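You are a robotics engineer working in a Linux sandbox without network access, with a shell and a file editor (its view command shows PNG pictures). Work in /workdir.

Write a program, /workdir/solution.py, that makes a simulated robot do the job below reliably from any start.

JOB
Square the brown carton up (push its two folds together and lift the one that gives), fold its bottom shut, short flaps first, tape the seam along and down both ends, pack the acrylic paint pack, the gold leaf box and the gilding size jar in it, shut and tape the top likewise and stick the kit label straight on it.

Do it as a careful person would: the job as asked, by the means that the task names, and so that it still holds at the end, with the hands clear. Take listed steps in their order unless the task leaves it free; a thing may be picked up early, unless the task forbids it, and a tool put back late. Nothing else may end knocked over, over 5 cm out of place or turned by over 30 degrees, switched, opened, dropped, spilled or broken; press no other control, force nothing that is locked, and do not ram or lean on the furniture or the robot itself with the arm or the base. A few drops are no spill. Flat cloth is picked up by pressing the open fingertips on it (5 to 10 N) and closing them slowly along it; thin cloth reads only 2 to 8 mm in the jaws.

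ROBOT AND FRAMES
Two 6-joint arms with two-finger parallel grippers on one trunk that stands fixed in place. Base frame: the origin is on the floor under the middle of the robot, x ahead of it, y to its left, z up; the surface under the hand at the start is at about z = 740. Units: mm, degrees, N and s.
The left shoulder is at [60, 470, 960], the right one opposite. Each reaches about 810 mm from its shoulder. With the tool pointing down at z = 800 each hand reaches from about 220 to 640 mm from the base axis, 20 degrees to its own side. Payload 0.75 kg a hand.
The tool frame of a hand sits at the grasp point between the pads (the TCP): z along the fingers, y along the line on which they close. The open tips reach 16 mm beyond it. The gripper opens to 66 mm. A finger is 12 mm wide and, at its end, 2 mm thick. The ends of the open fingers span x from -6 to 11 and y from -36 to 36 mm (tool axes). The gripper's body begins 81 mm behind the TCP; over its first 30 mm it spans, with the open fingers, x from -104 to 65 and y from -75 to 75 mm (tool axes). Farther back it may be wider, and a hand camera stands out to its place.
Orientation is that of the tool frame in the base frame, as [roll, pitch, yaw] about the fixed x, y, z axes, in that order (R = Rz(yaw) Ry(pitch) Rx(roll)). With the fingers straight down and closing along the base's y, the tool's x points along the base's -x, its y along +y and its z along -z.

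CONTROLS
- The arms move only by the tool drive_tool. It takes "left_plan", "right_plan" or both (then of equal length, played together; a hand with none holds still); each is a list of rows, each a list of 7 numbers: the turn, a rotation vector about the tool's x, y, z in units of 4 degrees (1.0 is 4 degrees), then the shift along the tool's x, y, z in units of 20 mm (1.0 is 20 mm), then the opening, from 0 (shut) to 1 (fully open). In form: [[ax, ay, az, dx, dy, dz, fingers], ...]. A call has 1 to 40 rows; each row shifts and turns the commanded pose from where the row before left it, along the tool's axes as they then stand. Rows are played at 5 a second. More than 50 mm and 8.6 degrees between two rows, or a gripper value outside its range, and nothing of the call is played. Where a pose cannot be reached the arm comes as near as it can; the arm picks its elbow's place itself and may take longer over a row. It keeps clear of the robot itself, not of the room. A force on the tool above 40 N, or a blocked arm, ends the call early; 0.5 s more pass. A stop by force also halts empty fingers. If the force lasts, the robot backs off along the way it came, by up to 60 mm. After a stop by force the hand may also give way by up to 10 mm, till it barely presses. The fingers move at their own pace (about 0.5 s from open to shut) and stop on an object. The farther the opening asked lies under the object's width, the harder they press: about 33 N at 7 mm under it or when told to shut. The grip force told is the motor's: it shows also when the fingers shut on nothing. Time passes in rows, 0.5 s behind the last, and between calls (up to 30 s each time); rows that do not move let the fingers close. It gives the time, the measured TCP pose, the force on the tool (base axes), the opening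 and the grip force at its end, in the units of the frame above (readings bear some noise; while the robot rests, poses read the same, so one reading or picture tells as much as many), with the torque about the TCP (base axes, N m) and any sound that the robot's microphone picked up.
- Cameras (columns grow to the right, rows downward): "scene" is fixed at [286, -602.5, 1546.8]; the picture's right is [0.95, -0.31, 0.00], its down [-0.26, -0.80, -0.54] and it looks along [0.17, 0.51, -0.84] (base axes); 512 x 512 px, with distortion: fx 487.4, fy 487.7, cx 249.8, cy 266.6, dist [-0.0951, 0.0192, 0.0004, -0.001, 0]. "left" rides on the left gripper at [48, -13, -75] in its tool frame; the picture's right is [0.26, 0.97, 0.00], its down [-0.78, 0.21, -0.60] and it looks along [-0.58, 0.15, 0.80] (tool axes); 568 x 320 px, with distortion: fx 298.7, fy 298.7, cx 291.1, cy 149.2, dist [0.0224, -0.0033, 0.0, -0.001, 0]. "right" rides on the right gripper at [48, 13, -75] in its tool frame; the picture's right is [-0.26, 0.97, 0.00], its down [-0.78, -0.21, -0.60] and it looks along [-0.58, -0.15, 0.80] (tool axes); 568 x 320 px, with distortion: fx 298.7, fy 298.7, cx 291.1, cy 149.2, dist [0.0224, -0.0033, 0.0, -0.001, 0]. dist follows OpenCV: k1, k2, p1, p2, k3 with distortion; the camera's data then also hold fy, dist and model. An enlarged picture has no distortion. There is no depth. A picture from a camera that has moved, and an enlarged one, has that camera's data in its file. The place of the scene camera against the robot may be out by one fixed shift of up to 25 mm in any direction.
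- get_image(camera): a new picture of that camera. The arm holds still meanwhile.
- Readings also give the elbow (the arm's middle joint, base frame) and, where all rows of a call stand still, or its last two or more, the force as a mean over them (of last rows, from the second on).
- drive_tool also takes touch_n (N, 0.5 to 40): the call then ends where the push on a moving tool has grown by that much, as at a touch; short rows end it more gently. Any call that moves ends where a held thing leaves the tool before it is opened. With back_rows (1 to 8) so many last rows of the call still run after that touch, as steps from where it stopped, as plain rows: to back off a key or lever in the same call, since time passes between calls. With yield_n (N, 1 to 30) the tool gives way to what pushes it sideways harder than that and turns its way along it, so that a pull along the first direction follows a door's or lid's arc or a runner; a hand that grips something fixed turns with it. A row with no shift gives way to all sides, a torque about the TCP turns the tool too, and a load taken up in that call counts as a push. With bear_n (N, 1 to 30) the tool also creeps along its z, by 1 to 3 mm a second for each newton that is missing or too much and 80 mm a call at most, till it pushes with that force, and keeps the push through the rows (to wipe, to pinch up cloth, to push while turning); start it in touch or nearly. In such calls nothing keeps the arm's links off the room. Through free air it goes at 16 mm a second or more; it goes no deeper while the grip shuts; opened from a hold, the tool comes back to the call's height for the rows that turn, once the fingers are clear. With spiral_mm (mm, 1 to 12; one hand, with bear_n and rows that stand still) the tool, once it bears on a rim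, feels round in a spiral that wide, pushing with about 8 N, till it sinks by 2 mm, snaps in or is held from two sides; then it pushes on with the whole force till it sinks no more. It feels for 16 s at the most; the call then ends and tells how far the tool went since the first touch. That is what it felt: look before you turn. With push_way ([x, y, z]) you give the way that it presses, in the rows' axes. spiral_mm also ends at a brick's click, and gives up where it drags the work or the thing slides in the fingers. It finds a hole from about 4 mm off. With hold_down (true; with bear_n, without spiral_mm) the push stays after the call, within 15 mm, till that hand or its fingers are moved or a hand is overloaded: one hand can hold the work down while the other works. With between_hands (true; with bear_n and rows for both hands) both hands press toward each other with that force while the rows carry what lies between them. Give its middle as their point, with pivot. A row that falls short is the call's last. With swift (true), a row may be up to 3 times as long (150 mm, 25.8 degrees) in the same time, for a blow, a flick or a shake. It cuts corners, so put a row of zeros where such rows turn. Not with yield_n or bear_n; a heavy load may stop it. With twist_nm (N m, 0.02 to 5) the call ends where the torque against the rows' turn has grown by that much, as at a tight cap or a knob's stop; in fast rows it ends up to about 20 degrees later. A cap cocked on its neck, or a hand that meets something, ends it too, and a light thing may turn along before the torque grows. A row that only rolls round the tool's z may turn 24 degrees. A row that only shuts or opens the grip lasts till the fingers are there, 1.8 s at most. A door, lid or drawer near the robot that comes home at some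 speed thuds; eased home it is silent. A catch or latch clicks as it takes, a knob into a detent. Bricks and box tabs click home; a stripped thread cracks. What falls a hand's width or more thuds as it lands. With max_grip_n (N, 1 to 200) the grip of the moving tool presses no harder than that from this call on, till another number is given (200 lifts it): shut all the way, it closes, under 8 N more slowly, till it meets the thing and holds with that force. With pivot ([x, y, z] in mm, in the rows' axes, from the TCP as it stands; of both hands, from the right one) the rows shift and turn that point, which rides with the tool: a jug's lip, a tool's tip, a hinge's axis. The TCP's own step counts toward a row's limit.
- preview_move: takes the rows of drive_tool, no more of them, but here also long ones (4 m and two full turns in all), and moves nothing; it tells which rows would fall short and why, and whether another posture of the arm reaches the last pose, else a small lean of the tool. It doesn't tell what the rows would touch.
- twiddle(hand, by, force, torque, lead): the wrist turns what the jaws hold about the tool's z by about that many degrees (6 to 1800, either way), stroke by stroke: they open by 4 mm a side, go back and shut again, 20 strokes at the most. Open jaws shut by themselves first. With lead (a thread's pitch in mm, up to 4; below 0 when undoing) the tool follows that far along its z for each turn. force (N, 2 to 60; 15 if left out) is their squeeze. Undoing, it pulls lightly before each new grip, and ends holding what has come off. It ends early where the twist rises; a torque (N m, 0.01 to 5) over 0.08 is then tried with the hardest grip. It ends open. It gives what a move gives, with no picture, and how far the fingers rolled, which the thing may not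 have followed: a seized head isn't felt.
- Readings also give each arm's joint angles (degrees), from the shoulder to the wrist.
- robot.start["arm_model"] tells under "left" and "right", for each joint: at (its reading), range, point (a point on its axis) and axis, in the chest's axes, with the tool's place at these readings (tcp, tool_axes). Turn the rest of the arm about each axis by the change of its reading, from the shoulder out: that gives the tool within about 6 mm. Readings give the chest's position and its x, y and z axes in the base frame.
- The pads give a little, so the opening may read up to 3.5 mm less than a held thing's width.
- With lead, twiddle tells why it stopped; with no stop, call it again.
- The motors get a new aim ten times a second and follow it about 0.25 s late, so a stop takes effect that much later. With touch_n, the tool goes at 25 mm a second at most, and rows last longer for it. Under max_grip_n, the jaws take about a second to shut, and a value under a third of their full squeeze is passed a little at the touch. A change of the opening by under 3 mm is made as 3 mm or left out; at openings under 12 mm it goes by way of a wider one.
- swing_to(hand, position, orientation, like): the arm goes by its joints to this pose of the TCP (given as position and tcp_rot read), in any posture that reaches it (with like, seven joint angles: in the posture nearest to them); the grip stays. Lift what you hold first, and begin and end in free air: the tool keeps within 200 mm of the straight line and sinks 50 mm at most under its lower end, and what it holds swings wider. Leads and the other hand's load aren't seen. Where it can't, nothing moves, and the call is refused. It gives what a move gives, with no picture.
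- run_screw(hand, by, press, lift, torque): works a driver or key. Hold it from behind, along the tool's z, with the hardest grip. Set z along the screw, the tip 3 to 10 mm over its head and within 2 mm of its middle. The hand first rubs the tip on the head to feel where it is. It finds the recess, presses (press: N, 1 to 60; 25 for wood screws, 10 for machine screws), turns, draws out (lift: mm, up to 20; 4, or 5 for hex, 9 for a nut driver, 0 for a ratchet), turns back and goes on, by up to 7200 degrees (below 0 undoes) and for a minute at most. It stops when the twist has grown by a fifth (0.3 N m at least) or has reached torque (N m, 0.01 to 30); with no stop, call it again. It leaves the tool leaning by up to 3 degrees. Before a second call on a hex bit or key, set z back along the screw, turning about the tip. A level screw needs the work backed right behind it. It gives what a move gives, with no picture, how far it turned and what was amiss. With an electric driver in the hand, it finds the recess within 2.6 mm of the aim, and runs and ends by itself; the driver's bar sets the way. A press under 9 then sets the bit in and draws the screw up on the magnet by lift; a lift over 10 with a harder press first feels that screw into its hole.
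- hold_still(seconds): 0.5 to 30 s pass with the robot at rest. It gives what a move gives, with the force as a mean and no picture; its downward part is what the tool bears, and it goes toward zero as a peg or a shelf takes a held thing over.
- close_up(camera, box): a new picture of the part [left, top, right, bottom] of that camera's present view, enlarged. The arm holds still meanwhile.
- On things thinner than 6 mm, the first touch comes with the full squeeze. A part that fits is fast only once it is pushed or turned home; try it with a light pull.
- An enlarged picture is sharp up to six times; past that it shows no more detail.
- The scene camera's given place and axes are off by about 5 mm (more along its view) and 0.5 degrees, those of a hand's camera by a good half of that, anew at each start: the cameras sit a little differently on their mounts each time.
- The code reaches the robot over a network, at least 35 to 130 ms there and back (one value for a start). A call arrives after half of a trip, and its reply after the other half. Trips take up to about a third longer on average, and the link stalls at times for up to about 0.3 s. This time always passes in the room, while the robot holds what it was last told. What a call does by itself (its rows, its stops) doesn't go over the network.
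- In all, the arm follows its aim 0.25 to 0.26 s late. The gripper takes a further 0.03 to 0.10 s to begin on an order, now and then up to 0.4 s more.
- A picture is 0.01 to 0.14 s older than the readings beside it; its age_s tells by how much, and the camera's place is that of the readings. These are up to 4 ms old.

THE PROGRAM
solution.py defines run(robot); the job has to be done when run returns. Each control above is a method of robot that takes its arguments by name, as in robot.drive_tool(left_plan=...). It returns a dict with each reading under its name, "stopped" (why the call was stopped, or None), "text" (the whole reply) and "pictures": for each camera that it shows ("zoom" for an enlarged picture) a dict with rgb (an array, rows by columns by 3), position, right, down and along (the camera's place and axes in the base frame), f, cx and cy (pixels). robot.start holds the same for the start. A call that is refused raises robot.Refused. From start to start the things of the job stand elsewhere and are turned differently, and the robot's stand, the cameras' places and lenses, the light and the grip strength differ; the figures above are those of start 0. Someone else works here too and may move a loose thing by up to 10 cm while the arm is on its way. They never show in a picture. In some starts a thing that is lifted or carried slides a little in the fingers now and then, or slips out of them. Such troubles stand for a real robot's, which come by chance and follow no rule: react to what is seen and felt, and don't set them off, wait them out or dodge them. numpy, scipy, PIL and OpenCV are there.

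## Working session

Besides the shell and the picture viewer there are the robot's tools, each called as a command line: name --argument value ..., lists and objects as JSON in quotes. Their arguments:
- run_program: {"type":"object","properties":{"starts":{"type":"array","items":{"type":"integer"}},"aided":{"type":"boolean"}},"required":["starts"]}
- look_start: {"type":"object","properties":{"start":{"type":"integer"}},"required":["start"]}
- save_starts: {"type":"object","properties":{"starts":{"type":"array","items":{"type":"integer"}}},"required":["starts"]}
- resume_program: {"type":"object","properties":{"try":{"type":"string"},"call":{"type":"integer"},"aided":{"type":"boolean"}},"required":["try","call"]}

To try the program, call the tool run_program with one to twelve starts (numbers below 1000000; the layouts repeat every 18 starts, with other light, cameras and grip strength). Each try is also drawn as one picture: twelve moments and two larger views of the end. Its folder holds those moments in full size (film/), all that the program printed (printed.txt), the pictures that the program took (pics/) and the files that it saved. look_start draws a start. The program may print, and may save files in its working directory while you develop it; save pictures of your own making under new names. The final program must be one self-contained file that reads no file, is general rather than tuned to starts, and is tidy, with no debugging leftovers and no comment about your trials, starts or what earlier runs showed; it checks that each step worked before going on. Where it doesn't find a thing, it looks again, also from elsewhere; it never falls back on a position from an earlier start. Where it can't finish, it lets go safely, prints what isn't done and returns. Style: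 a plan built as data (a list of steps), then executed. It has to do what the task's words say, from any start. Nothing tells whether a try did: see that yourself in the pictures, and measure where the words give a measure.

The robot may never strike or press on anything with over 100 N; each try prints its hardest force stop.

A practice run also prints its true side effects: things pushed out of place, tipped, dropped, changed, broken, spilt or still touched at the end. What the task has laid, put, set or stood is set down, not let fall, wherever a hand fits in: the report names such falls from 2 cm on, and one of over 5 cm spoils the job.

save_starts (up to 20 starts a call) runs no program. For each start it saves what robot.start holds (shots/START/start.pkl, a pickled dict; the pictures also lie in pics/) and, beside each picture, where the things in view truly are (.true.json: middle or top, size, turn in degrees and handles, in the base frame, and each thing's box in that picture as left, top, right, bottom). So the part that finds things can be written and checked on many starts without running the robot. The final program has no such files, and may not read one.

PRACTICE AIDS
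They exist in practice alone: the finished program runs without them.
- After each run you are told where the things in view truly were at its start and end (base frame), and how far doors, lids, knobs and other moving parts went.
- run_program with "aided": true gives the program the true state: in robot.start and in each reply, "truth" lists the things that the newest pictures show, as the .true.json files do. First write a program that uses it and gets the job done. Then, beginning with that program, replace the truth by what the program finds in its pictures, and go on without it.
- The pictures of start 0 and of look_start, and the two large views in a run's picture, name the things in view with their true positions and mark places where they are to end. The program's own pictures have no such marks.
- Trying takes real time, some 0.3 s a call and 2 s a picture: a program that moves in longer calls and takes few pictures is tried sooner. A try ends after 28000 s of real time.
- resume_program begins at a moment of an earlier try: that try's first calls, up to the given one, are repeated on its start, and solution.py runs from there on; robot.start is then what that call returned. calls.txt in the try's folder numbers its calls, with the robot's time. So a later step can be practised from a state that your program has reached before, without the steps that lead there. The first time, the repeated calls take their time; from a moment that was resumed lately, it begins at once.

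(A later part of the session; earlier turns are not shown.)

```bash
cd /workdir; cat src/s2_arm.py
```

```text
# ---------------------------------------------------------------------------- the arms

TIP, PADS = 16.0, 14.0                          # fingertips beyond the TCP, and beyond the pads' middle
JAWS = 66.0
ELBOW, FOREARM, HAND = vec(59.55, 0, 300), 300.0, 199.8 + TIP
JOINT_LOW, JOINT_HIGH = vec(-175, -104, 2, -175, -105, -175), vec(175, 70, 178, 175, 126, 175)
JOINT_AXIS = (2, 1, 1, 2, 1, 2)
JOINT_SWEEP = vec(9, 9, 7, 3.5, 3.5, 2)         # mm that the arm moves for a degree
SAG = vec(0, .145, .125, .5, .35, 0)            # degrees per N m of the arm's own weight
GIVE = vec(.66, .115, .126, .4, .7, 2.7)        # degrees per N m of load
FRICTION = vec(.18, .65, .4, .12, .12, .25)     # degrees by which a joint trails
MASSES = ((1, .79, (41.7, 0, 210)), (2, .32, (0, 0, 105)), (3, .41, (0, 0, -45)),
          (4, .12, (0, 0, 45)), (5, .85, (-12, 0, 105 - HAND)))

UPPER_ARM_BALLS = np.array([(0, 0, z, 48) for z in range(0, 300, 55)] + [(45, 0, 300, 62)], float)
FOREARM_BALLS = np.array([(0, 0, z, 38) for z in range(50, 280, 45)] + [(0, 0, 300, 45)], float)
PALM_BALLS = np.array(
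    [(x, y, -100, 16) for x in (-16, 16) for y in np.linspace(-61, 61, 7)]
    + [(50, y, -94, 17) for y in (-12, 12)]
    + [(x, y, z, 19) for x, z in ((-86, -116), (-64, -128), (-42, -136)) for y in (-6, 6)]
    + [(0, 0, z, 42) for z in (-140, -175)], float)
FINGER_BALLS = np.array(
    [(x, 2, -2, 3) for x in (-4, 6)] + [(x, 5, -16, 5) for x in (-7, 8)]
    + [(x, 9, -33, 7) for x in (-11, 11)] + [(x, 12, -50, 9) for x in (-14, 0, 14)]
    + [(x, 16, -72, 12) for x in (-16, 0, 16)], float)


@dataclass
class Load:
    """What a hand holds, in the hand's frame."""
    balls: np.ndarray = field(default_factory=lambda: np.zeros((0, 4)))
    weight: float = 0.0
    centre: np.ndarray = field(default_factory=NOWHERE.copy)
    contact: np.ndarray = field(default_factory=NOWHERE.copy)    # where pushes act


class Arm:
    """Kinematics of one arm, and the orders that bring its soft joints to where they are wanted.

    A row is six true joint angles, the opening of the jaws and the force to push with.
    """

    def __init__(self, name):
        self.name = name
        self.side = 1 if name == "left" else -1
        self.shoulder = vec(60, 470 * self.side, 960)
        self.sense = vec(-self.side, 1, 1, -self.side, 1, -self.side)
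        self.offsets = np.zeros(6)      # true joint angles less those read
        self.read = np.zeros(6)
        self.width = JAWS
        self.row = np.zeros(10)         # the row last aimed at
        self.ordered = np.zeros(6)      # the joint angles last ordered for it
        self.trail = np.zeros(6)        # which way each joint went last
        self.trim = np.zeros(6)         # a correction of the orders that holds near one place
        self.trimmed_at = np.zeros(6)
        self.load = Load()

    @property
    def joints(self):
        return self.read + self.offsets

    @property
    def pose(self):
        return self.hand(self.joints)

    @property
    def target(self):
        return self.hand(self.row[:6])

    @property
    def miss(self):
        """From where the hand is to where it is aimed."""
        return origin(self.target) - origin(self.pose)

    @property
    def push(self):
        return self.row[7:]

    @property
    def is_free(self):
        return not self.push.any() and not self.load.weight

    def links(self, joints):
        """The frame behind each joint; the last is the hand's."""
        steps = (shift(*self.shoulder), shift(), shift(*ELBOW), shift(z=FOREARM), shift(),
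                 shift(z=HAND))
        frames, frame = [], np.eye(4)
        for i, step in enumerate(steps):
            frame = frame @ step @ spin(JOINT_AXIS[i], self.sense[i] * joints[..., i])
            frames.append(frame)
        return np.stack(frames, -3)

    def hand(self, joints):
        return self.links(joints)[..., 5, :, :]

    def axes(self, links):
        return np.stack([self.sense[i] * links[..., i, :3, a]
                         for i, a in enumerate(JOINT_AXIS)], -2)

    def solve(self, poses):
        """Joint angles for the poses, wrist bent forward and wrist flipped; NaN out of reach."""
        reach = origin(poses) - HAND * poses[..., :3, 2] - self.shoulder
        span, upper = np.linalg.norm(reach, axis=-1), np.linalg.norm(ELBOW)
        crank = np.degrees(math.atan2(ELBOW[0], ELBOW[2]))
        with np.errstate(invalid="ignore"):
            bend = np.arccos((span ** 2 - upper ** 2 - FOREARM ** 2) / (2 * upper * FOREARM))
            rise = np.arccos((upper ** 2 + span ** 2 - FOREARM ** 2) / (2 * upper * span))
        waist = azimuth(reach.T)
        lean = np.degrees(np.arccos(reach[..., 2] / span) - rise) - crank
        elbow = np.degrees(bend) + crank
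        wrist = np.swapaxes(rot_z(waist) @ rot_y(lean + elbow), -1, -2) @ poses
        joints = self.sense * np.stack([
            waist, lean, elbow, azimuth(wrist[..., :2, 2].T),
            np.degrees(np.arccos(np.clip(wrist[..., 2, 2], -1, 1))),
            azimuth((wrist[..., 2, :2] * (-1, 1)).T)], -1)
        return np.stack([joints, wrap(joints * (1, 1, 1, 1, -1, 1) + (0, 0, 0, 180, 0, 180))])

    def follow(self, poses, start):
        """Joint angles along a row of poses, each nearest to the one before."""
        path = []
        for pair in np.swapaxes(self.solve(poses), 0, 1):
            steps = wrap(pair - start)
            start = start + steps[np.argmin(np.abs(steps).sum(1))]
            path.append(start)

    def balls(self, joints, grip, load=None):
        """The arm as balls: upper arm first, then forearm and palm, then fingers, then the load."""
        links = self.links(joints)
        parts = [place_balls(links[..., link, :, :], balls) for link, balls in
                 ((1, UPPER_ARM_BALLS), (2, FOREARM_BALLS), (5, PALM_BALLS))]
        opened = shift() + np.multiply.outer(grip * JAWS / 2, shift(y=1) - shift())
        parts += [place_balls(links[..., 5, :, :] @ np.diag([1, side, 1, 1]) @ opened, FINGER_BALLS)
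                  for side in (1, -1)]
        parts.append(place_balls(links[..., 5, :, :], (load or self.load).balls))
        return np.concatenate(parts, -2)

    def body(self, load=None):
        return self.balls(self.joints, self.width / JAWS, load)

    def torques(self, links, point, force):
        arms = (point[..., None, :] - origin(links)) / 1000
        return (np.cross(self.axes(links), arms) * force[..., None, :]).sum(-1)

    def orders_for(self, rows):
        """Joint angles to order for the rows, allowing for weight, friction, load and push."""
        joints, links = rows[:, :6], self.links(rows[:, :6])
        trails = []
        for step in np.diff(joints, axis=0, prepend=self.row[None, :6]):
            self.trail = np.clip(self.trail + step / .15, -1, 1)
            trails.append(self.trail)
        self.row = rows[-1].copy()

        def torques(link, point, force):
            return self.torques(links, place(links[:, link], [point])[:, 0], force)

        weight = sum(torques(link, point, 9.81 * mass * Z) * (np.arange(6) <= link)
                     for link, mass, point in MASSES)
        load = (torques(5, self.load.contact, rows[:, 7:])
                + torques(5, self.load.centre, self.load.weight * Z))
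        return joints - self.offsets + SAG * weight + GIVE * load + FRICTION * trails + self.trim_for(joints)

    def trim_for(self, joints):
        return np.multiply.outer(np.interp(sweep(joints - self.trimmed_at), (120, 300), (1, 0)), self.trim)

    def take_reading(self, reply):
        self.width = reply[self.name + "_gripper_width"]
        self.read = np.delete(reply[self.name + "_joint angles"], 2)
        pose = shift(*reply[self.name + "_position"])
        pose[:3, :3] = Rotation.from_euler(
            "xyz", reply[self.name + "_tcp_rot"], degrees=True).as_matrix()
        finer = self.follow((pose @ shift(z=TIP))[None], self.read)[0]
        if np.abs(finer - self.read).max() < .3:
            self.read = finer

    def start_afresh(self):
        """Take the place where the arm stands as its aim."""
        self.row = np.r_[self.joints, self.row[6], NOWHERE]
        self.ordered = self.read.copy()
        self.trim = np.zeros(6)


# ---------------------------------------------------------------------------- tracks and routes

FIRST_FOREARM_BALL = len(UPPER_ARM_BALLS)
FIRST_FINGER_BALL = FIRST_FOREARM_BALL + len(FOREARM_BALLS) + len(PALM_BALLS)
FAIR, AMPLE = 4.5, 12.0     # degrees or mm to spare that count as fair, and as plenty
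ROUTE_GAP, IN_THE_WAY = 22.0, 13.0
AT_A_PINCH = -2.0       # the least to spare for a move that has to follow on one already made
BENT = 11.0             # least bend of the wrist at which it follows rows well


class Key(NamedTuple):
    """A pose for a hand to go to, with its opening and push there and the speed on the way."""
    pose: np.ndarray
    grip: float
    push: np.ndarray = NOWHERE
    pace: float = 20.0      # mm a row
    rows: int = 1           # rows at the least


class Leg(NamedTuple):
    name: str
    arm: Arm
    stretches: list         # for each key, the rows from the key before up to it

    def reversed(self):
        return self._replace(stretches=[rows[::-1] for rows in self.stretches[::-1]])


class Track:
    """A hand's way through named legs of keys, solved for the joints.

    `spare` is the least that the way keeps from joint limits and from obstacles.
    """

    def __init__(self, arm, legs, room, start=None, load=None, may_flip=True):
        self.arm, self.load, self.spans = arm, load or Load(), {}
        last = next(iter(legs.values()))[0]
        if start is not None:
            last = Key(arm.hand(start[:6]), start[6], start[7:])
        poses, extras = [last.pose], [np.r_[last.grip, last.push]]
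        for name, keys in legs.items():
            self.spans[name] = []
            for key in keys:
                step = invert(last.pose) @ key.pose
                count = math.ceil(max(key.rows, np.linalg.norm(origin(step)) / key.pace,
                                      np.linalg.norm(turn_of(step)) / 5))
                shares = np.arange(1, count + 1) / count
                self.spans[name].append(slice(len(poses) - 1, len(poses) + count))
                poses.extend(blend(last.pose, key.pose, shares))
                extras.extend(extras[-1] + np.outer(shares, np.r_[key.grip, key.push] - extras[-1]))
                last = key
        self.rows, self.spare = None, -math.inf
        poses = np.array(poses)
        both = arm.solve(poses)
        if np.isnan(both).any():
            return
        firsts = both[:1 + may_flip, 0] if start is None else [start[:6]]
        paths = [arm.follow(poses, first) for first in firsts]
        path = max(paths, key=lambda p: min(joint_spare(p), AMPLE) - np.abs(p[:, 3]).mean() / 90)
        self.rows, self.spare = np.hstack([path, extras]), min(joint_spare(path), AMPLE)
        if self.spare > AT_A_PINCH:
            self.spare = min(self.spare, leeway(room.gaps(self.balls()).min()))

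    def balls(self):
        return self.arm.balls(self.rows[:, :6], self.rows[:, 6], self.load)

    def shifted(self, offset):
        """The same track, a little to one side; what keeps its shape is the way of the load's contact."""
        links = self.arm.links(self.rows[:, :6])
        spot, axes = place(links[:, 5], [self.load.contact]), self.arm.axes(links)
        slopes = np.concatenate([np.radians(np.cross(axes, spot - origin(links))), axes], -1)
        track = copy(self)
        track.rows = self.rows.copy()
        track.rows[:, :6] += np.linalg.solve(slopes @ np.swapaxes(slopes, 1, 2) + np.eye(6) / 50,
                                             slopes[..., :3] @ offset[:, None])[..., 0]
        return track

    def __getitem__(self, name):
        return Leg(name, self.arm, [self.rows[span] for span in self.spans[name]])


def joint_spare(path):
    """Degrees to spare to joint limits, to the stretched elbow and to a straight or whirling wrist."""
    whirl = np.abs(np.diff(path, axis=0)).max(initial=0)
    return min((path - JOINT_LOW).min() - 3, (JOINT_HIGH - path).min() - 3,
               path[:, 2].min() - 22, np.abs(path[:, 4]).min() - 5, 35 - whirl)


def leeway(gap):
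    """What a gap leaves to spare. The balls are roomy, so a slight overlap will do at a pinch."""
    return max(gap - 3, (gap + 4) / 8) if gap > -4 else gap + 4


def best_of(options, spare=lambda option: option.spare, patience=20):
    """The first option with plenty to spare, else the one with most. Once a fair one is found, only
    so many more are tried."""
    best, most = None, -math.inf
    for option in options:
        value = spare(option)
        if best is None or value > most + min(.5, abs(most) / 10):
            best, most = option, value
        patience -= most > FAIR
        if most >= AMPLE - .5 or patience < 0:
            break
    return best


def first_fair(options, spare=lambda option: option.spare):
    """The first option with a fair amount to spare, else the one with most."""
    return best_of(options, lambda option: min(3 * spare(option), AMPLE))


def first_possible(options):
    return best_of(options, lambda option: AMPLE if option.spare > 0 else option.spare)


def resample(rows, count):
    """`count` rows evenly along the given ones, less the first."""
    at = np.linspace(0, len(rows) - 1, count + 1)[1:]
    return np.column_stack([np.interp(at, np.arange(len(rows)), column) for column in rows.T])


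def sweep(joints):
    return np.linalg.norm(joints * JOINT_SWEEP, axis=-1)


def find_route(arm, goal, free_gap):
    """Waypoints in joint space from the arm's aim to the goal; `free_gap` rates joint angles."""
    ends = np.array([arm.row[:6], goal])
    end_gaps = np.minimum(free_gap(ends), ROUTE_GAP)

    def is_free(a, b):
        line = np.linspace(a, b, 2 + int(sweep(b - a) / 20))
        needed = (end_gaps[:, None] - 3 + sweep(line - ends[:, None]) / 10).min(0)
        return (free_gap(line) >= np.minimum(needed, ROUTE_GAP)).all()

    def usable(nodes):
        nodes = [n for n in nodes if joint_spare(n[None]) > 0]
        return [n for n in nodes if free_gap(n[None])[0] > ROUTE_GAP]

    nodes = list(ends) + usable(
        arm.follow((shift(z=up) @ arm.hand(end) @ back(away))[None], end)[0]
        for end in ends for up, away in ((0, 60), (60, 0), (60, 60), (140, 0), (140, 90), (240, 40)))
    verdicts, dice = {}, np.random.default_rng(0)
    for _ in range(8):
        costs = sweep(np.array(nodes)[:, None] - np.array(nodes)) + 100
        while True:
            for (i, j), free in verdicts.items():
                if not free:
                    costs[i, j] = costs[j, i] = 0
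            _, before = dijkstra(costs, indices=1, return_predecessors=True)
            if before[0] < 0:
                break
            way = [0]
            while way[-1] != 1:
                way.append(before[way[-1]])
            for edge in zip(way, way[1:]):
                if edge not in verdicts:
                    verdicts[edge] = is_free(nodes[edge[0]], nodes[edge[1]])
                if not verdicts[edge]:
                    break
            else:
                return [nodes[i] for i in way]
        shares = np.clip(dice.uniform(-.5, 1.5, (16, 6)), 0, 1)
        extra = ends[0] + shares * (ends[1] - ends[0]) + dice.normal(0, 15, (16, 6))
        extra[:, 1:3] = dice.uniform((-55, 50), (15, 125), (16, 2))
        nodes += usable(extra)
    raise NoWay(f"the {arm.name} arm finds no free way")


# ---------------------------------------------------------------------------- driving

class Rig:
    """Both arms of the robot, driven in true joint angles."""

    def __init__(self, robot):
        self.robot = robot
        self.left, self.right = self.arms = Arm("left"), Arm("right")
        self.note(robot.start)
        for arm in self.arms:
            arm.row[6] = min(arm.width / JAWS, 1)
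            arm.start_afresh()

    def other(self, arm):
        return self.right if arm is self.left else self.left

    def note(self, reply):
        for arm in self.arms:
            if arm.name + "_position" in reply:
                arm.take_reading(reply)
        return reply

    def call(self, control, **arguments):
        try:
            return self.note(getattr(self.robot, control)(**arguments))
        except self.robot.Refused as refusal:
            raise Refusal(f"{control} was refused: {refusal}") from None

    def wait(self, seconds):
        self.call("hold_still", seconds=seconds)

    def drive(self, rows, **options):
        """Play rows, given as {arm: rows}; steps too long for the robot are divided."""
        orders = {}
        for arm, own in rows.items():
            first = np.r_[arm.ordered, arm.row[6]]
            orders[arm] = np.vstack([first, np.c_[arm.orders_for(own), own[:, 6]]])
            arm.ordered = orders[arm][-1, :6]
        sizes = [np.abs(tool_steps(arm, own)) for arm, own in orders.items()]
        parts = np.ceil(np.max([np.maximum(np.linalg.norm(s[:, :3], axis=1) / 2,
                                           np.linalg.norm(s[:, 3:], axis=1) / 2.3)
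                                for s in sizes], 0) + 1e-9).astype(int)
        plans = {}
        for arm, own in orders.items():
            own = np.vstack([own[:1]] + [resample(own[i:i + 2], n) for i, n in enumerate(parts)])
            plans[arm.name + "_plan"] = np.c_[tool_steps(arm, own), own[1:, 6].clip(0, 1)].tolist()
        for i in range(0, parts.sum(), 40):
            reply = self.call("drive_tool", **{k: p[i:i + 40] for k, p in plans.items()}, **options)
            check_stop(reply, rows)

    def play(self, *legs, **options):
        """Drive the arms through their legs, key by key in step with each other."""
        rows = {leg.arm: [] for leg in legs}
        for stretches in zip(*(leg.stretches for leg in legs)):
            count = max(map(len, stretches)) - 1
            for leg, stretch in zip(legs, stretches):
                rows[leg.arm].extend(resample(stretch, count))
        self.drive({arm: np.array(own) for arm, own in rows.items()}, **options)

    def settle(self, *arms, within=1.0):
        """Trim the orders till the hands stand at their aims, apart from the way they push."""
        for _ in range(4):
            errors = {}
            for arm in arms:
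                miss, push = arm.miss, arm.push
                held_off = push * (miss @ push) / (push @ push + 1e-9)
                if np.linalg.norm(miss - held_off) > within:
                    wanted = arm.follow((shift(*-held_off) @ arm.target)[None], arm.row[:6])[0]
                    errors[arm] = np.clip(np.nan_to_num(wanted - arm.joints), -3, 3)
            if not errors:
                return
            for arm, error in errors.items():
                arm.trim, arm.trimmed_at = arm.trim_for(arm.row[:6]) + error, arm.row[:6]
                arm.trail = np.clip(arm.trail + error / .15, -1, 1)
            self.drive({arm: arm.row[None] for arm in errors})

    def swing(self, arm, joints):
        """Go to joint angles near by as an absolute order, which also sets the wrist's posture;
        tells whether the robot has taken the order."""
        row, ordered = arm.row, arm.orders_for(np.r_[joints, arm.row[6], NOWHERE][None])[0]
        pose = arm.hand(ordered) @ back(TIP)
        angles = Rotation.from_matrix(pose[:3, :3]).as_euler("xyz", degrees=True)
        try:
            reply = self.call("swing_to", hand=arm.name, position=origin(pose).tolist(),
                              orientation=angles.tolist(), like=np.insert(ordered, 2, 0).tolist())
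        except Refusal:
            arm.row = row
            return False
        arm.ordered = ordered
        check_stop(reply, [arm])
        return True

    def travel(self, arm, goal, room, grip=None):
        """Bring an arm to joint angles on a way that is clear of the room and the other arm."""
        grip = arm.row[6] if grip is None else grip
        other, widest = self.other(arm).body(), max(grip, arm.width / JAWS)

        def free_gap(joints):
            balls = arm.balls(joints, widest)
            return np.minimum(room.gaps(balls, strict=True), ball_gaps(balls, other) - 10)

        arm.trim = np.zeros(6)
        for _ in range(3):
            if self.take_route(arm, find_route(arm, goal, free_gap), grip):
                return
            arm.start_afresh()
        raise Trouble(f"the {arm.name} arm does not follow its way")

    def take_route(self, arm, route, grip):
        """Tells whether the arm has got to the route's end."""
        for index, stretch in enumerate(split_route(route)):
            if index:
                self.swing(arm, stretch[0])
            path = np.vstack([eased(a, b) for a, b in zip([arm.row[:6]] + stretch[1:], stretch[1:])])
            grips = np.linspace(arm.row[6], grip, len(path) + 1)[1:]
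            self.drive({arm: np.c_[path, grips, np.zeros((len(path), 3))]})
            if sweep(arm.joints - stretch[-1]) > 40:
                if np.linalg.norm(arm.miss) > 60 or not self.swing(arm, stretch[-1]):
                    return False
        return True


def check_stop(reply, arms):
    if reply["stopped"]:
        for arm in arms:
            arm.start_afresh()
        raise Trouble(f"a move was stopped: {reply['stopped']}")


def split_route(route):
    """Rows get stuck where the wrist is straight, so leave gaps there for swings."""
    stretches = [[route[0]]]
    for a, b in zip(route, route[1:]):
        if a[4] * b[4] < 0:
            shares = np.clip((a[4] - np.sign(a[4]) * vec(BENT, -BENT)) / (a[4] - b[4]), 0, 1)
            stretches[-1].append(a + shares[0] * (b - a))
            stretches.append([a + shares[1] * (b - a)])
        stretches[-1].append(b)
    return stretches


def eased(a, b):
    """Joint angles from one set to the other, starting and ending slowly."""
    count = 2 + int(max(sweep(b - a) / 32, np.abs(b - a)[3:].sum() / 8))
    shares = np.arange(1, count + 1) / count
    return a + np.outer(shares - sin(360 * shares) / 12, b - a)


def tool_steps(arm, orders):
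    """The robot's rows, less the opening, that lead from each set of joint angles to the next."""
    poses = arm.hand(orders[:, :6]) @ back(TIP)
    steps = invert(poses[:-1]) @ poses[1:]
    return np.c_[turn_of(steps) / 4, origin(steps) / 20]
```

```bash
cd /workdir; cat src/s3_world.py
```

```text
# ---------------------------------------------------------------------------- the things

TABLE = 740.0
LENGTH, WIDTH, CARD, FLAP = 210.0, 150.0, 3.5, 76.0
LONG_HINGE, SHORT_HINGE = 50.5, 47.0            # from the carton's middle
LONG_FLAP, SHORT_FLAP = 204.0, 142.0
FAR, LEFT, NEAR, RIGHT = range(4)               # the walls of a carton that stands
FLAT, AJAR = 2.0, 7.0                           # angles between the walls of the carton
SPRUNG = 45.0                                   # to which a folded long flap springs back

ROBOT_BOXES = [box_between((-260, -640, 700), (195, 640, 835))] + [
    box_between((-20, y - 80, 835), (140, y + 80, 990)) for y in (-470, 470)]
# Till the table has been looked over: anything low in front, anything tall at the back.
UNSEEN = [box_between((200, -800, 0), (900, 600, 860)), box_between((620, -800, 0), (900, 600, 1100))]

# The label sticks out of the feeder toward its -x.
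LABEL_LENGTH, LABEL_WIDTH, LABEL_EDGE, FEEDER_HEIGHT = 114.0, 76.0, -83.0, 75.0
LABEL = Box(shift(), vec(LABEL_LENGTH / 2, LABEL_WIDTH / 2, .2), "white")
FEEDER = [LABEL.moved(shift(LABEL_EDGE + LABEL_LENGTH / 2, 0, FEEDER_HEIGHT)),
          box_between((-59, -60, 0), (59, 60, FEEDER_HEIGHT - .5))]

LEAFLET = [box_between((0, -210, 0), (2, 210, 297), "white").moved(rot_y(27.5)),
           box_between((10, -210, 0), (193, 210, 5))]

# The tape gun's frame: x from the handle to the roller, z along the roll's axle.
GUN_HEIGHT, GUN_WEIGHT, GUN_CENTRE = 29.0, 4.0, vec(5, -10, 0)
ROLL, ROLLER, BLADE = vec(36.5, 10, 0), vec(141, -50, 1), vec(129.5, -23.5, 1)
ROLL_RADIUS, ROLLER_RADIUS = 52.0, 12.5
GUN = [drum(ROLL, 36, 52, "red"), drum(ROLL, ROLL_RADIUS, 49, "orange"),
       box_between((-151, -27.5, -16), (-25, -8, 16), "red"), box_between((80, -63, -29), (154, -15, 29))]
GUN_BALLS = np.array(
    [(*(ROLL + 28 * vec(cos(a), sin(a), 0)), 31) for a in range(0, 360, 45)]
    + [(x, -18, 0, 20) for x in range(-138, -20, 28)]
    + [(x, y, z, 14) for x, y in ((141, -50), (122, -32), (100, -35)) for z in (-15, 15)], float)
# It can also stand on its roll and the end of its handle; the roll's lower half is then in the shade.
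ON_EDGE = shift(z=ROLL_RADIUS - GUN_HEIGHT) @ rot_y(-21) @ rot_x(-90) @ shift(*-ROLL)
GUN_ON_EDGE = [box.moved(ON_EDGE) for box in GUN] + [box_between((-52, -25, -GUN_HEIGHT), (52, 25, 23))]


@dataclass
class Thing:
    """A rigid thing. It has no pose till it is found, nor while it is held or packed."""
    name: str
    shape: list
    grain: float = 9.0          # steps in which to search for it
    turns: float = 180.0        # how far from its usual heading it can look different
    height: float = 0.0         # of its frame over the table
    pose: np.ndarray = None
    close_fit = False           # whether the jaws only just go round it

    @property
    def spread(self):
        return vec(15, 15, 10 if self.turns else 0)

    def boxes(self):
        return [] if self.pose is None else [box.moved(self.pose) for box in self.shape]

    def at(self, pose):
        return replace(self, pose=pose)

    def varied(self, values):
        return self.at(shift(*values[:2]) @ self.pose @ rot_z(values[2]))

    def rivals(self):
        """Other shapes that the thing may have where it is."""
        return []

    def postures(self):
        """The ways in which it may rest on the table."""
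        return [self if self.pose is not None else self.at(shift(z=TABLE + self.height))]


class Gun(Thing):
    @property
    def on_edge(self):
        return self.shape is not GUN

    close_fit = on_edge

    def postures(self):
        """Once it has been seen, it may have fallen any way round, and onto its edge."""
        if self.pose is None:
            return super().postures()
        return [replace(self, shape=shape, turns=180) for shape in (GUN, GUN_ON_EDGE)]


@dataclass
class Item(Thing):
    """A thing to pack; its frame is at the middle of its foot, x along its length."""
    across: float = 0.0         # how far from the carton's seam it goes, toward the near wall
    slot: np.ndarray = None     # its pose in the carton, once it is packed
    close_fit = True

    @classmethod
    def sized(cls, name, size, colour, across, is_round=False):
        box = Box(shift(z=size[2] / 2), vec(*size) / 2, colour, is_round)
        return cls(name, [box], turns=0 if is_round else 90, across=across)

    @property
    def size(self):
        return 2 * self.shape[0].half

    @property
    def slots(self):
        """Its poses in the left and the right half of the carton."""
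        return [shift(along, self.across, CARD / 2 - SHORT_HINGE) @ rot_z(90) for along in (41, -41)]

    def postures(self):
        """Once it has been seen, one with flat sides may also have tipped over a long edge."""
        box = self.shape[0]
        if self.pose is None or box.is_round:
            return super().postures()
        half = box.half[[0, 2, 1]]
        return [self, replace(self, shape=[Box(shift(z=half[2]), half, box.colour)])]

    def settle_in(self, carton, pose):
        """Count the item as packed, in the slot that is nearest to that pose."""
        spot = origin(invert(carton.pose) @ pose)
        self.pose, self.slot = None, min(self.slots, key=lambda slot: np.linalg.norm(origin(slot) - spot))

    def box(self, pose=None):
        return self.shape[0].moved(self.pose if pose is None else pose)


@dataclass
class Carton:
    """The pose is at the carton's middle, x along the long walls and z along the folds.

    flaps[0] are the flaps at the +z end and flaps[1] the others, each angle counted inward from
    its wall's plane. Of a carton that stands, z points up and x to the left; of one that lies,
    y points up.
    """
    pose: np.ndarray
    shear: float = 90.0
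    flaps: np.ndarray = field(default_factory=lambda: np.zeros((2, 4)))
    name, grain, turns, close_fit = "carton", 14.0, 45.0, False

    @classmethod
    def lying(cls, base, shear):
        """On a long wall whose middle is at `base` on the table, +z toward the base's -x."""
        across = vec(cos(shear), sin(shear), 0) * WIDTH / 2
        return cls(base @ shift(z=CARD) @ rot_z(-90) @ rot_x(90) @ shift(*across), shear)

    @property
    def base(self):
        return self.pose @ invert(Carton.lying(np.eye(4), self.shear).pose)

    @property
    def stands(self):
        return abs(self.pose[2, 2]) > .7

    @property
    def stands_on_bottom(self):
        return self.stands and self.flaps[1].min() > 60

    def is_under(self, point):
        return (np.abs(place(invert(self.pose), point)[:2]) < (LENGTH / 2, WIDTH / 2)).all()

    @property
    def spread(self):
        """How far a look may correct the place, the heading, the shear and each flap."""
        if self.shear < AJAR:
            return np.r_[15, 15, 8, np.zeros(9)]
        loose = (self.flaps < 60) * (vec(12, 1.5) if self.stands else vec(4, 4))[:, None]
        return np.r_[15, 15, 8, 4, loose.ravel()]

    def at(self, pose):
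        return replace(self, pose=pose)

    def varied(self, values):
        shear = self.shear + values[3]
        if self.stands:
            pose = shift(*values[:2]) @ self.pose @ rot_z(values[2])
        else:
            pose = Carton.lying(shift(*values[:2]) @ self.base @ rot_z(values[2]), shear).pose
        return Carton(pose, shear, self.flaps + values[4:].reshape(2, 4))

    def rivals(self):
        if not self.stands:
            return [Carton.lying(self.base, shear) for shear in (FLAT, *range(12, 125, 13))
                    if abs(shear - self.shear) > 6 and self.flaps.max() < 45]
        free = [[NEAR], [FAR], [NEAR, FAR]] + [[LEFT], [RIGHT]] * bool(self.flaps[0, [NEAR, FAR]].max() < 30)
        return [self.with_flaps(walls, angle) for walls in free for angle in (-30, 5, SPRUNG, 90)
                if np.abs(angle - self.flaps[0, walls]).min() > 20]

    def postures(self):
        """As it is believed to be, sheared otherwise, or as it was before its last quarter turn."""
        unturned = self.tipped(-90).moved_to(*origin(self.pose)[:2], heading(self.pose)).upright()
        return [self] + ([] if self.stands else self.rivals()[:8:2]) + [unturned] * bool(self.shear > 60)

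    def moved_to(self, x, y, toward):
        """The carton on the table at that place, its left end pointing toward that azimuth."""
        height = WIDTH / 2 + CARD
        if self.stands:
            height = LONG_HINGE + (CARD / 2 if self.upright().flaps[1].min() > 45 else FLAP)
        turned = rot_z(wrap(toward - heading(self.pose), 180))[:3, :3] @ self.pose[:3, :3]
        pose = shift(x, y, TABLE + height)
        pose[:3, :3] = turned
        return self.at(pose)

    def tipped(self, angle=90):
        """Turned so that what is uppermost goes away from the robot."""
        return self.at(self.pose @ rot_x(angle * np.sign(self.pose[1, 0])))

    def with_flaps(self, walls, angle):
        flaps = self.flaps.copy()
        flaps[0, list(walls)] = angle
        return replace(self, flaps=flaps)

    def sprung(self):
        return self.with_flaps((NEAR, FAR), np.minimum(self.flaps[0, [NEAR, FAR]], SPRUNG))

    def upright(self):
        """The same carton; if it stands, described with z upward and x to the left."""
        carton = self
        if not carton.stands:
            return carton
        if carton.pose[2, 2] < 0:
            carton = Carton(carton.pose @ rot_x(180), 180 - carton.shear,
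                            carton.flaps[::-1, [NEAR, LEFT, FAR, RIGHT]])
        if abs(wrap(heading(carton.pose) - 105)) > 90:
            carton = Carton(carton.pose @ rot_z(180), carton.shear, np.roll(carton.flaps, 2, 1))
        return carton

    def boxes(self):
        """For each wall: the wall, its flap at +z and its flap at -z."""
        along, across = X * LENGTH / 2, vec(cos(self.shear), sin(self.shear), 0) * WIDTH / 2
        sides = ((-across, 0), (along, self.shear), (across, 180), (-along, self.shear + 180))
        panels = []
        for wall, (middle, direction) in enumerate(sides):
            width, hinge, flap = ((WIDTH, SHORT_HINGE, SHORT_FLAP) if wall % 2
                                  else (LENGTH, LONG_HINGE, LONG_FLAP))
            plane = self.pose @ shift(*middle) @ rot_z(direction) @ shift(y=-CARD / 2)
            panels.append(Box(plane, vec(width / 2, CARD / 2, hinge), "card"))
            for end, angle in zip((1, -1), self.flaps[:, wall]):
                pose = plane @ shift(z=end * hinge) @ rot_x(-end * angle) @ shift(z=end * FLAP / 2)
                panels.append(Box(pose, vec(flap, CARD, FLAP) / 2, "card"))
        return panels


class Room:
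    """What the arms must keep off. Outside of routes, fingers and loads may reach the table.

    Loose boxes can be moved out of the way, so coming near them only leaves less to spare.
    """

    def __init__(self, boxes, loose=()):
        self.boxes, self.loose = ROBOT_BOXES + boxes, loose

    def loose_gaps(self, balls):
        return np.maximum(gaps(balls, self.loose), IN_THE_WAY) - 5

    def gaps(self, balls, strict=False):
        low = balls[..., FIRST_FOREARM_BALL:None if strict else FIRST_FINGER_BALL, :]
        balls = balls[..., FIRST_FOREARM_BALL:, :]
        return np.min([gaps(balls, self.boxes), self.loose_gaps(balls),
                       (low[..., 2] - low[..., 3]).min(-1) - TABLE], 0)


class Scene:
    """Where the things are believed to be."""

    def __init__(self):
        self.carton = None
        self.items = [Item.sized("acrylic paint pack", (110, 52, 28), "green", 0),
                      Item.sized("gold leaf box", (85, 50, 32), "glossy", 28),
                      Item.sized("gilding size jar", (48, 48, 41), "pale", -45, is_round=True)]
        self.gun = Gun("tape gun", GUN, turns=80, height=GUN_HEIGHT)
        self.feeder = Thing("label feeder", FEEDER, turns=60)
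        self.leaflet = Thing("leaflet", LEAFLET, grain=20, turns=20)
        self.unseen = UNSEEN
        self.near_edge, self.left_edge = 200.0, 500.0       # of the table

    @property
    def table(self):
        """As much of its top as is surely there."""
        return box_between((self.near_edge, self.left_edge - 1300, TABLE - 20),
                           (self.near_edge + 700, self.left_edge - 10, TABLE), "table")

    def things(self):
        return [thing for thing in (self.carton, self.gun, self.feeder, self.leaflet, *self.items)
                if thing is not None and thing.pose is not None]

    def loose_items(self):
        return [item for item in self.items if item.pose is not None]

    def packed_boxes(self, carton):
        return [item.box(carton.pose @ item.slot) for item in self.items if item.slot is not None]

    def boxes(self, *but):
        left_out = [thing.name for thing in but]
        return [box for thing in self.things() if thing.name not in left_out for box in thing.boxes()]

    def room(self, *but):
        return Room(self.unseen + self.boxes(*but))
```

```bash
cd /workdir; cat src/s4_2eyes.py; cat /tmp/ed.py; cat /tmp/tp.py; cat /tmp/ld.py
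```

```text
# ---------------------------------------------------------------------------- looking

TABLE_LOW, TABLE_HIGH = vec(220, -720), vec(900, 480)       # where things may lie
LOOKOUTS = (((400, 80), (420, 280), (460, -470), (600, -200)),
            ((540, 180), (320, 200), (350, -600), (400, -250)),
            ((420, -60), (540, 380), (560, -580), (620, -20)))
LOOKS = np.array([aim(toward, dip, roll) for toward in range(0, 360, 30)
                  for dip in (42, 56, 70, 84) for roll in range(0, 360, 45)])
RESTS = [vec(inward, lean, elbow, 0, 75, 0) for inward in (10, -25, -60, -85)
         for lean, elbow in ((-35, 125), (-15, 95), (-50, 150))]
JOINT_ERROR, HAND_CAMERA_ERROR, SCENE_CAMERA_ERROR = (
    vec(1, 1, 1, 2.5, 2.5, 2.5), vec(2, 2, 3, .3, .3, .3), vec(14, 14, 14, .5, .5, .5))
SLIGHT = 400.0      # area by which a shape may disagree with the pictures
SLIPPAGE = vec(8, 2, 8, 4, 10, 4)       # how far a thing may shift and turn about the pads' middle


def extent(thing):
    """The middle of the thing, and how far it reaches from there."""
    corners = np.vstack([box.dots(1e3) for box in thing.boxes()])
    middle = (corners.min(0) + corners.max(0)) / 2
    return middle, np.linalg.norm(corners - middle, axis=1).max()


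def offset_between(first, second):
    """How far apart two estimates of a thing are, at the most."""
    corners = np.vstack([box.dots(1e3) for box in first.boxes()])
    return np.linalg.norm(place(second.pose @ invert(first.pose), corners) - corners, axis=1).max()


class Sighting(NamedTuple):
    thing: object
    fit: Fit

    def tell(self, thing, roughly=False):
        """If the sighting is good enough, let the thing be as it was seen."""
        good = self.fit.sure or (roughly and self.fit.share > SURE and self.fit.matched > 4)
        if good:
            vars(thing).update(vars(self.thing))
        return good


def best_sighting(sightings):
    return max(sightings, key=lambda sighting: sighting.fit.score, default=None)


class Eyes:
    """Finds the things with the cameras, moving the arms to see or to let see."""

    def __init__(self, rig, scene):
        self.rig, self.scene = rig, scene
        shots = rig.robot.start["pictures"]
        self.fixed = Camera("scene", None, shots["scene"])
        self.hands = {arm: Camera(arm.name, arm, shots[arm.name]) for arm in rig.arms}
        self.wide = Picture(self.fixed, shots["scene"], self.body())

    def body(self):
        return np.vstack([arm.body(Load()) for arm in self.rig.arms])

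    def snap(self, camera):
        shot = self.rig.call("get_image", camera=camera.name)["pictures"][camera.name]
        return Picture(camera, shot, self.body())

    def zoom(self, point, radius):
        """The fixed camera's picture of what lies round the point."""
        local = place(invert(self.wide.pose), point)
        limit = len(self.wide.shown)
        half = np.clip(self.wide.lens[0, 0] * radius / local[2], limit / 10, limit / 2)
        spot = self.wide.pixels(local).clip(half, limit - half)
        reply = self.rig.call("close_up", camera="scene", box=np.r_[spot - half, spot + half].round().tolist())
        return Picture(self.fixed, reply["pictures"]["zoom"], self.body())

    def glance(self, point, radius):
        """Pictures from those cameras that see the point as the arms stand."""
        def sees(arm):
            local = place(invert(arm.pose @ self.hands[arm].mount), point)
            return local[2] < 550 and np.hypot(*local[:2]) < .7 * local[2] + radius

        return [self.zoom(point, radius + 100)] + [
            self.snap(camera) for arm, camera in self.hands.items() if sees(arm)]

    def viewpoints(self, arm, point, distances):
        """Joint angles, clear of everything, with which the hand's camera looks at the point."""
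        poses = np.vstack([shift(*point) @ LOOKS @ back(distance) for distance in distances])
        joints = arm.solve(poses @ invert(self.hands[arm].mount))[0]
        joints = joints[((joints > JOINT_LOW + 10) & (joints < JOINT_HIGH - 10)).all(1)
                        & (joints[:, 2] > 30) & (np.abs(joints[:, 3]) < 100) & (joints[:, 4] > 20)]
        return self.clear(arm, joints)

    def clear(self, arm, joints):
        balls = arm.balls(joints, 1.0)
        return joints[(self.scene.room().gaps(balls, strict=True) > 35)
                      & (ball_gaps(balls, self.rig.other(arm).body()) > 50)]

    def take_place(self, arm, choices, point, radius):
        """Go to the nearest of the joint angles that leave the fixed camera its view."""
        eye = origin(self.wide.pose)
        rays = point + radius * np.vstack([NOWHERE, np.eye(3), -np.eye(3)[:2]]) - eye
        balls = arm.balls(choices, 1.0)
        aside = np.linalg.norm(np.cross(balls[..., None, :3] - eye, unit(rays)), axis=-1)
        blocked = (aside < balls[..., 3:] + 10).any(1).mean(1)
        costs = sweep(choices - arm.joints) + 1200 * blocked
        for joints in choices[np.argsort(costs)[:4]]:
            with suppress(NoWay):
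                return self.rig.travel(arm, joints, self.scene.room(), 1.0)
        raise NoWay(f"the {arm.name} arm cannot get to a place to look from")

    def rest(self, arm, point, radius=150):
        self.take_place(arm, self.clear(arm, np.array(RESTS)), point, radius)

    def face(self, arm, point, radius):
        """A picture of what lies round the point from that hand; none if it cannot get there."""
        choices = self.viewpoints(arm, point, np.maximum(vec(1.7, 2.2, 2.7) * radius, 250))
        if not len(choices):
            self.rest(arm, point, radius)
            return []
        self.take_place(arm, choices, point, radius)
        return [self.snap(self.hands[arm])]

    def inspect(self, arm, point, outward):
        """Close pictures of the point from several places, all as nearly `outward` of it as can be."""
        choices = self.viewpoints(arm, point, (220, 270, 330))
        eyes = origin(arm.hand(choices) @ self.hands[arm].mount)
        ranked = choices[np.argsort(-unit(eyes - point) @ outward)]
        for group in np.array_split(ranked[:30], 3):
            with suppress(NoWay):
                self.take_place(arm, group, point, 0)
                yield self.snap(self.hands[arm])

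    def watchers(self, y):
        """The free arms that can look at that part of the table."""
        return [arm for arm in self.rig.arms if arm.is_free and arm.side * y > -300]

    def views(self, point, radius):
        pictures = [picture for arm in self.watchers(point[1]) for picture in self.face(arm, point, radius)]
        return pictures + [self.zoom(point, radius + 100)]

    def surroundings(self, thing):
        return [self.scene.table] + ROBOT_BOXES + self.scene.boxes(thing)

    def refine(self, thing, pictures):
        """The nearest match. For a close fit, the fixed camera gets some slack, so that the hands' decide."""
        def sketch(values):
            self.fixed.error = error + np.r_[values[-2:], np.zeros(4)]
            return thing.varied(values[:-2]).boxes()

        error, slack = self.fixed.error, vec(6, 6) * thing.close_fit
        result = fit(pictures, sketch, np.r_[thing.spread, slack], (16, 9, 5, 3), self.surroundings(thing))
        self.fixed.error = error
        return Sighting(thing.varied(result.values[:-2]), result)

    def locate(self, thing, pictures, low=TABLE_LOW, high=TABLE_HIGH):
        """Matches for the thing between two corners on the table."""
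        others = self.scene.boxes(thing)
        motions = search(pictures, thing.boxes(), self.surroundings(thing), low, high,
                         thing.turns, thing.grain)
        sightings = [self.refine(thing.at(motion @ thing.pose), pictures) for motion in motions]
        return [sighting for sighting in sightings
                if gaps(as_balls(origin(sighting.thing.boxes()[0].pose)[None]), others) > 14]

    def near_by(self, thing, pictures):
        """The best match for the thing in the shape it is believed to have."""
        spot, best = origin(thing.boxes()[0].pose)[:2], self.refine(thing, pictures)
        if best.fit.share < .8:
            best = best_sighting([best] + self.locate(thing, pictures, spot - 150, spot + 150))
        return best if best.fit.share > .88 else self.refine(best.thing, pictures)

    def reshape(self, best, pictures):
        """Try other shapes for as long as they account for more of what the pictures show."""
        middle, radius = extent(best.thing)
        seen = Silhouette(pictures, middle, radius + 90, *self.surroundings(best.thing))

        def misfit(thing):
            return seen.misfit(thing.boxes())

        while best.thing.rivals() and misfit(best.thing) > SLIGHT:
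            best = self.refine(best.thing, pictures)
            rival = max((self.refine(shape, pictures) for shape in sorted(best.thing.rivals(), key=misfit)[:10]),
                        key=lambda sighting: sighting.fit.share - misfit(sighting.thing) / 5e3)
            if misfit(rival.thing) > .8 * misfit(best.thing) - SLIGHT / 2:
                break
            best = rival
        return best

    def sight(self, postures, pictures):
        """The best match for a thing in the first of the postures or, while that is poor, in the others."""
        sightings = []
        for guess in postures:
            sighting = self.near_by(guess, pictures)
            if not sightings or sighting.fit.share > SURE:
                sightings.append(self.reshape(sighting, pictures))
            if best_sighting(sightings).fit.share > (.9 if guess.close_fit else PLAIN):
                break
        return best_sighting(sightings)

    def find(self, thing, all_round=False):
        """Bring what is believed about the thing up to date, by a glance if that will do."""
        sighting = self.sight([thing], self.glance(*extent(thing)))
        if all_round or not sighting.fit.plain:
            guess = sighting.thing if sighting.fit.sure else thing
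            sighting = self.sight(guess.postures(), self.views(*extent(guess)))
        if not sighting.tell(thing):
            self.discover([thing])

    def update(self, thing):
        """Correct what is believed about the thing by what shows as the arms stand."""
        self.near_by(thing, self.glance(*extent(thing))).tell(thing)

    def in_hand(self, thing, arm, grip):
        """The thing's pose as the cameras show it in the hand, which took it with the pose `grip`."""
        def held(values):
            return thing.at(arm.pose @ back(PADS) @ nudge(values) @ invert(grip @ back(PADS)))

        result = fit(self.glance(*extent(held(np.zeros(6)))), lambda values: held(values).boxes(),
                     SLIPPAGE, (25, 16, 9, 5, 3, 3), BACKDROP)
        return Sighting(held(result.values), result)

    def confirm(self, thing, tolerance, leniency):
        """Whether the thing is where it is believed to be, by what shows as the arms stand. For a close
        fit, even a single edge is worth heeding."""
        sighting = self.refine(thing, self.glance(*extent(thing)))
        near = offset_between(thing, sighting.thing) < tolerance + leniency + sighting.fit.doubt
        sighting.tell(thing, roughly=thing.close_fit)
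        hidden = sighting.fit.shown < min(12, 4 + 3 * sighting.fit.matched + leniency)
        return hidden or (near and sighting.fit.share > SURE - .09 * leniency)

    def discover(self, things, pictures=()):
        """Search the whole table for the things, from ever more places."""
        missing, pictures = list(things), list(pictures)
        for spots in LOOKOUTS:
            for x, y in spots:
                arm = self.rig.left if y > -100 else self.rig.right
                if arm.is_free:
                    pictures += self.face(arm, vec(x, y, TABLE), 160)
            pictures.append(self.snap(self.fixed))
            for thing in list(missing):
                best = best_sighting(sighting for posture in thing.postures()
                                     for sighting in self.locate(posture, pictures))
                if best and (self.sight([best.thing], pictures).tell(thing)
                             or self.sight([best.thing], self.views(*extent(best.thing))).tell(thing)):
                    missing = [other for other in missing if other is not thing]
            if not missing:
                return pictures
        raise Trouble("cannot find the " + " and the ".join(thing.name for thing in missing))

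    def table_edges(self, pictures):
        """How near and how far to the left the table shows."""
        xs, ys = np.arange(150, 900, 5.0), np.arange(-900, 650, 5.0)
        grid = np.stack(np.meshgrid(xs, ys, [TABLE], indexing="ij"), -1)[:, :, 0]
        shows = np.any([picture.shares("table", grid) > .6 for picture in pictures], 0)
        return xs[shows.sum(1) > 40].min(), ys[shows.sum(0) > 20].max()

    def calibration_views(self, arm, point, count=10):
        """Pictures of what lies at the point from postures that differ much."""
        self.rest(self.rig.other(arm), point)
        choices, chosen = self.viewpoints(arm, point, (300, 350, 400, 470)), [arm.joints]
        for _ in range(min(count, len(choices))):
            apart = np.linalg.norm((choices[:, None] - chosen) * vec(2, 2, 1.5, 1, 1, .6), axis=-1)
            chosen.append(choices[apart.min(1).argmax()])
        chosen, pictures = chosen[1:], []
        while chosen:
            joints = chosen.pop(np.argmin(sweep(np.array(chosen) - arm.joints)))
            with suppress(NoWay):
                self.rig.travel(arm, joints, self.scene.room(), 1.0)
                pictures.append(self.snap(self.hands[arm]))
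        return pictures

    def calibrate(self, carton, pictures):
        """Find the errors of joints and cameras with which all pictures show one flat carton."""
        def sketch(values):
            rows = values[12:].reshape(5, 6).copy()
            self.fixed.error = rows[0]
            for i, (arm, camera) in enumerate(self.hands.items()):
                arm.offsets, camera.error = rows[1 + i], rows[3 + i]
            return carton.varied(values[:12]).boxes()

        spread = np.r_[2 * carton.spread, SCENE_CAMERA_ERROR, JOINT_ERROR, JOINT_ERROR,
                       HAND_CAMERA_ERROR, HAND_CAMERA_ERROR]
        result = fit(pictures, sketch, spread, (55, 40, 25, 14, 8, 5, 3, 3), self.surroundings(carton))
        sketch(result.values)
        for arm in self.rig.arms:
            arm.start_afresh()
        return carton.varied(result.values[:12])

    def spot_flat_carton(self):
        """Roughly where the flat carton lies; the cameras need not agree yet."""
        guess = Carton.lying(shift(z=TABLE), FLAT)
        for x, y in ((430, -130), (450, -280), (450, 20)):
            pictures = self.views(vec(x, y, TABLE), 190)
            best = best_sighting(s for picture in pictures for s in self.locate(guess, [picture]))
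            if best and best.fit.sure:
                return best.thing
        raise Trouble("cannot find the flat carton")

    def survey(self):
        """Calibrate arms and cameras on the flat carton, then find everything else."""
        scene, arms = self.scene, self.rig.arms
        for arm in arms:
            self.rig.swing(arm, arm.joints)
        carton = self.spot_flat_carton()
        middle = origin(carton.pose)
        pictures = [picture for arm in arms for picture in self.calibration_views(arm, middle)]
        self.rest(self.rig.right, middle)
        pictures.append(self.zoom(middle, 230))
        carton = self.calibrate(carton, pictures)
        scene.near_edge, _ = self.table_edges(pictures)
        scene.carton = self.calibrate(carton, pictures)
        require(self.refine(scene.carton, pictures).fit.share > .8, "the pictures of the flat carton do not agree")
        paint, box, jar = scene.items
        things = [scene.feeder, scene.gun, scene.leaflet, paint, jar, box]
        scene.near_edge, scene.left_edge = self.table_edges(pictures + self.discover(things, pictures[::3]))
        scene.unseen = []
def sub(f,a,b,n=1):
    s=open('/workdir/src/'+f).read(); assert s.count(a)>=1,(f,a); open('/workdir/src/'+f,'w').write(s.replace(a,b) if n==0 else s.replace(a,b,n))
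def between(f,a,b,new):
    s=open('/workdir/src/'+f).read(); i=s.index(a); j=s.index(b,i) if b else len(s); open('/workdir/src/'+f,'w').write(s[:i]+new+s[j:])
exec(open('/tmp/ld.py').read())
TR={'3016':(604.9,-468.1,134),'3007':(553.6,-513.4,106),'3017':(579.2,-467.9,109),'3019':(591.3,-495.4,135),'3020':(580.1,-510.8,116)}
job=load('118_start3016',50)
for s in TR:
    job=load('118_start'+s,50); job.right.load=Load(); g=job.scene.gun; x,y,a=TR[s]; g.shape=GUN_ON_EDGE; g.pose=shift(x,y,769)@rot_z(a)
    line=s
    for hx,hy,ha in HUB:
        home=shift(hx,hy,769)@rot_z(ha)@shift(*-ROLL); t=time.time(); m=toppling_move(job,home); line+=f' {m.tracks[0].spare:.0f}/{m.tracks[1].spare:.0f}'
    print(line,f'{time.time()-t:.1f}s')
# flat gun, any heading
g.shape=GUN
for x,y in ((450,-450),(520,-550),(400,-600),(570,-420)):
    line=f'{x} {y}'
    for a in range(0,360,30):
        g.pose=shift(x,y,769)@rot_z(a); sp=[]
        for dip in (55,44,70,85,100):
            gr=gun_grasp(job.right,dip); h=shift(*origin(gr.pose)); sp.append(pick_track(gr,(g.pose@h@rot_z(t)@invert(h) for t in (0,6,-6,12,-12)),job.scene.room(g),100).spare)
        line+=f' {a}:{max(sp):.0f}@{(55,44,70,85,100)[int(np.argmax(sp))]}'
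    print(line)
for dip in (55,44,70,85,100):
    gr=gun_grasp(job.right,dip); print(dip,[round(max(-9,max(put_track(gr,shift(*o)@shift(hx,hy,769)@rot_z(ha)@shift(*-ROLL),job.scene.room(g)).spare for o in ((0,0),(-20,0))))) for hx,hy,ha in HUB])
import sys; ARGS=sys.argv[1:]; sys.argv=sys.argv[:1]
exec(open('/workdir/src/dry.py').read())
np.set_printoptions(precision=1,suppress=True,linewidth=170)
def dec(v):
    if isinstance(v,tuple) and v and isinstance(v[0],str) and v[0]=='@': return globals()[v[1]](**{k:dec(x) for k,x in v[2].items() if v[1]=='Box' or k in globals()[v[1]].__dataclass_fields__})
    if isinstance(v,list): return [dec(x) for x in v]
    return v
def load(run,ck):
    d=f'/workdir/runs/{run}'; f=Fake(0); f.start=pickle.load(open(d+'/start.pkl','rb')); job=Job(f); S=pickle.load(open(f'{d}/ck{ck:02d}.pkl','rb'))
    for a in job.rig.arms:
        for k,v in S['arms'][a.name].items(): setattr(a,k,Load(**v) if k=='load' else v)
        a.read=a.read+a.offsets; a.offsets=a.offsets*0
    for k,v in S['scene'].items(): setattr(job.scene,k,dec(v))
    regun(job.scene); return job
```

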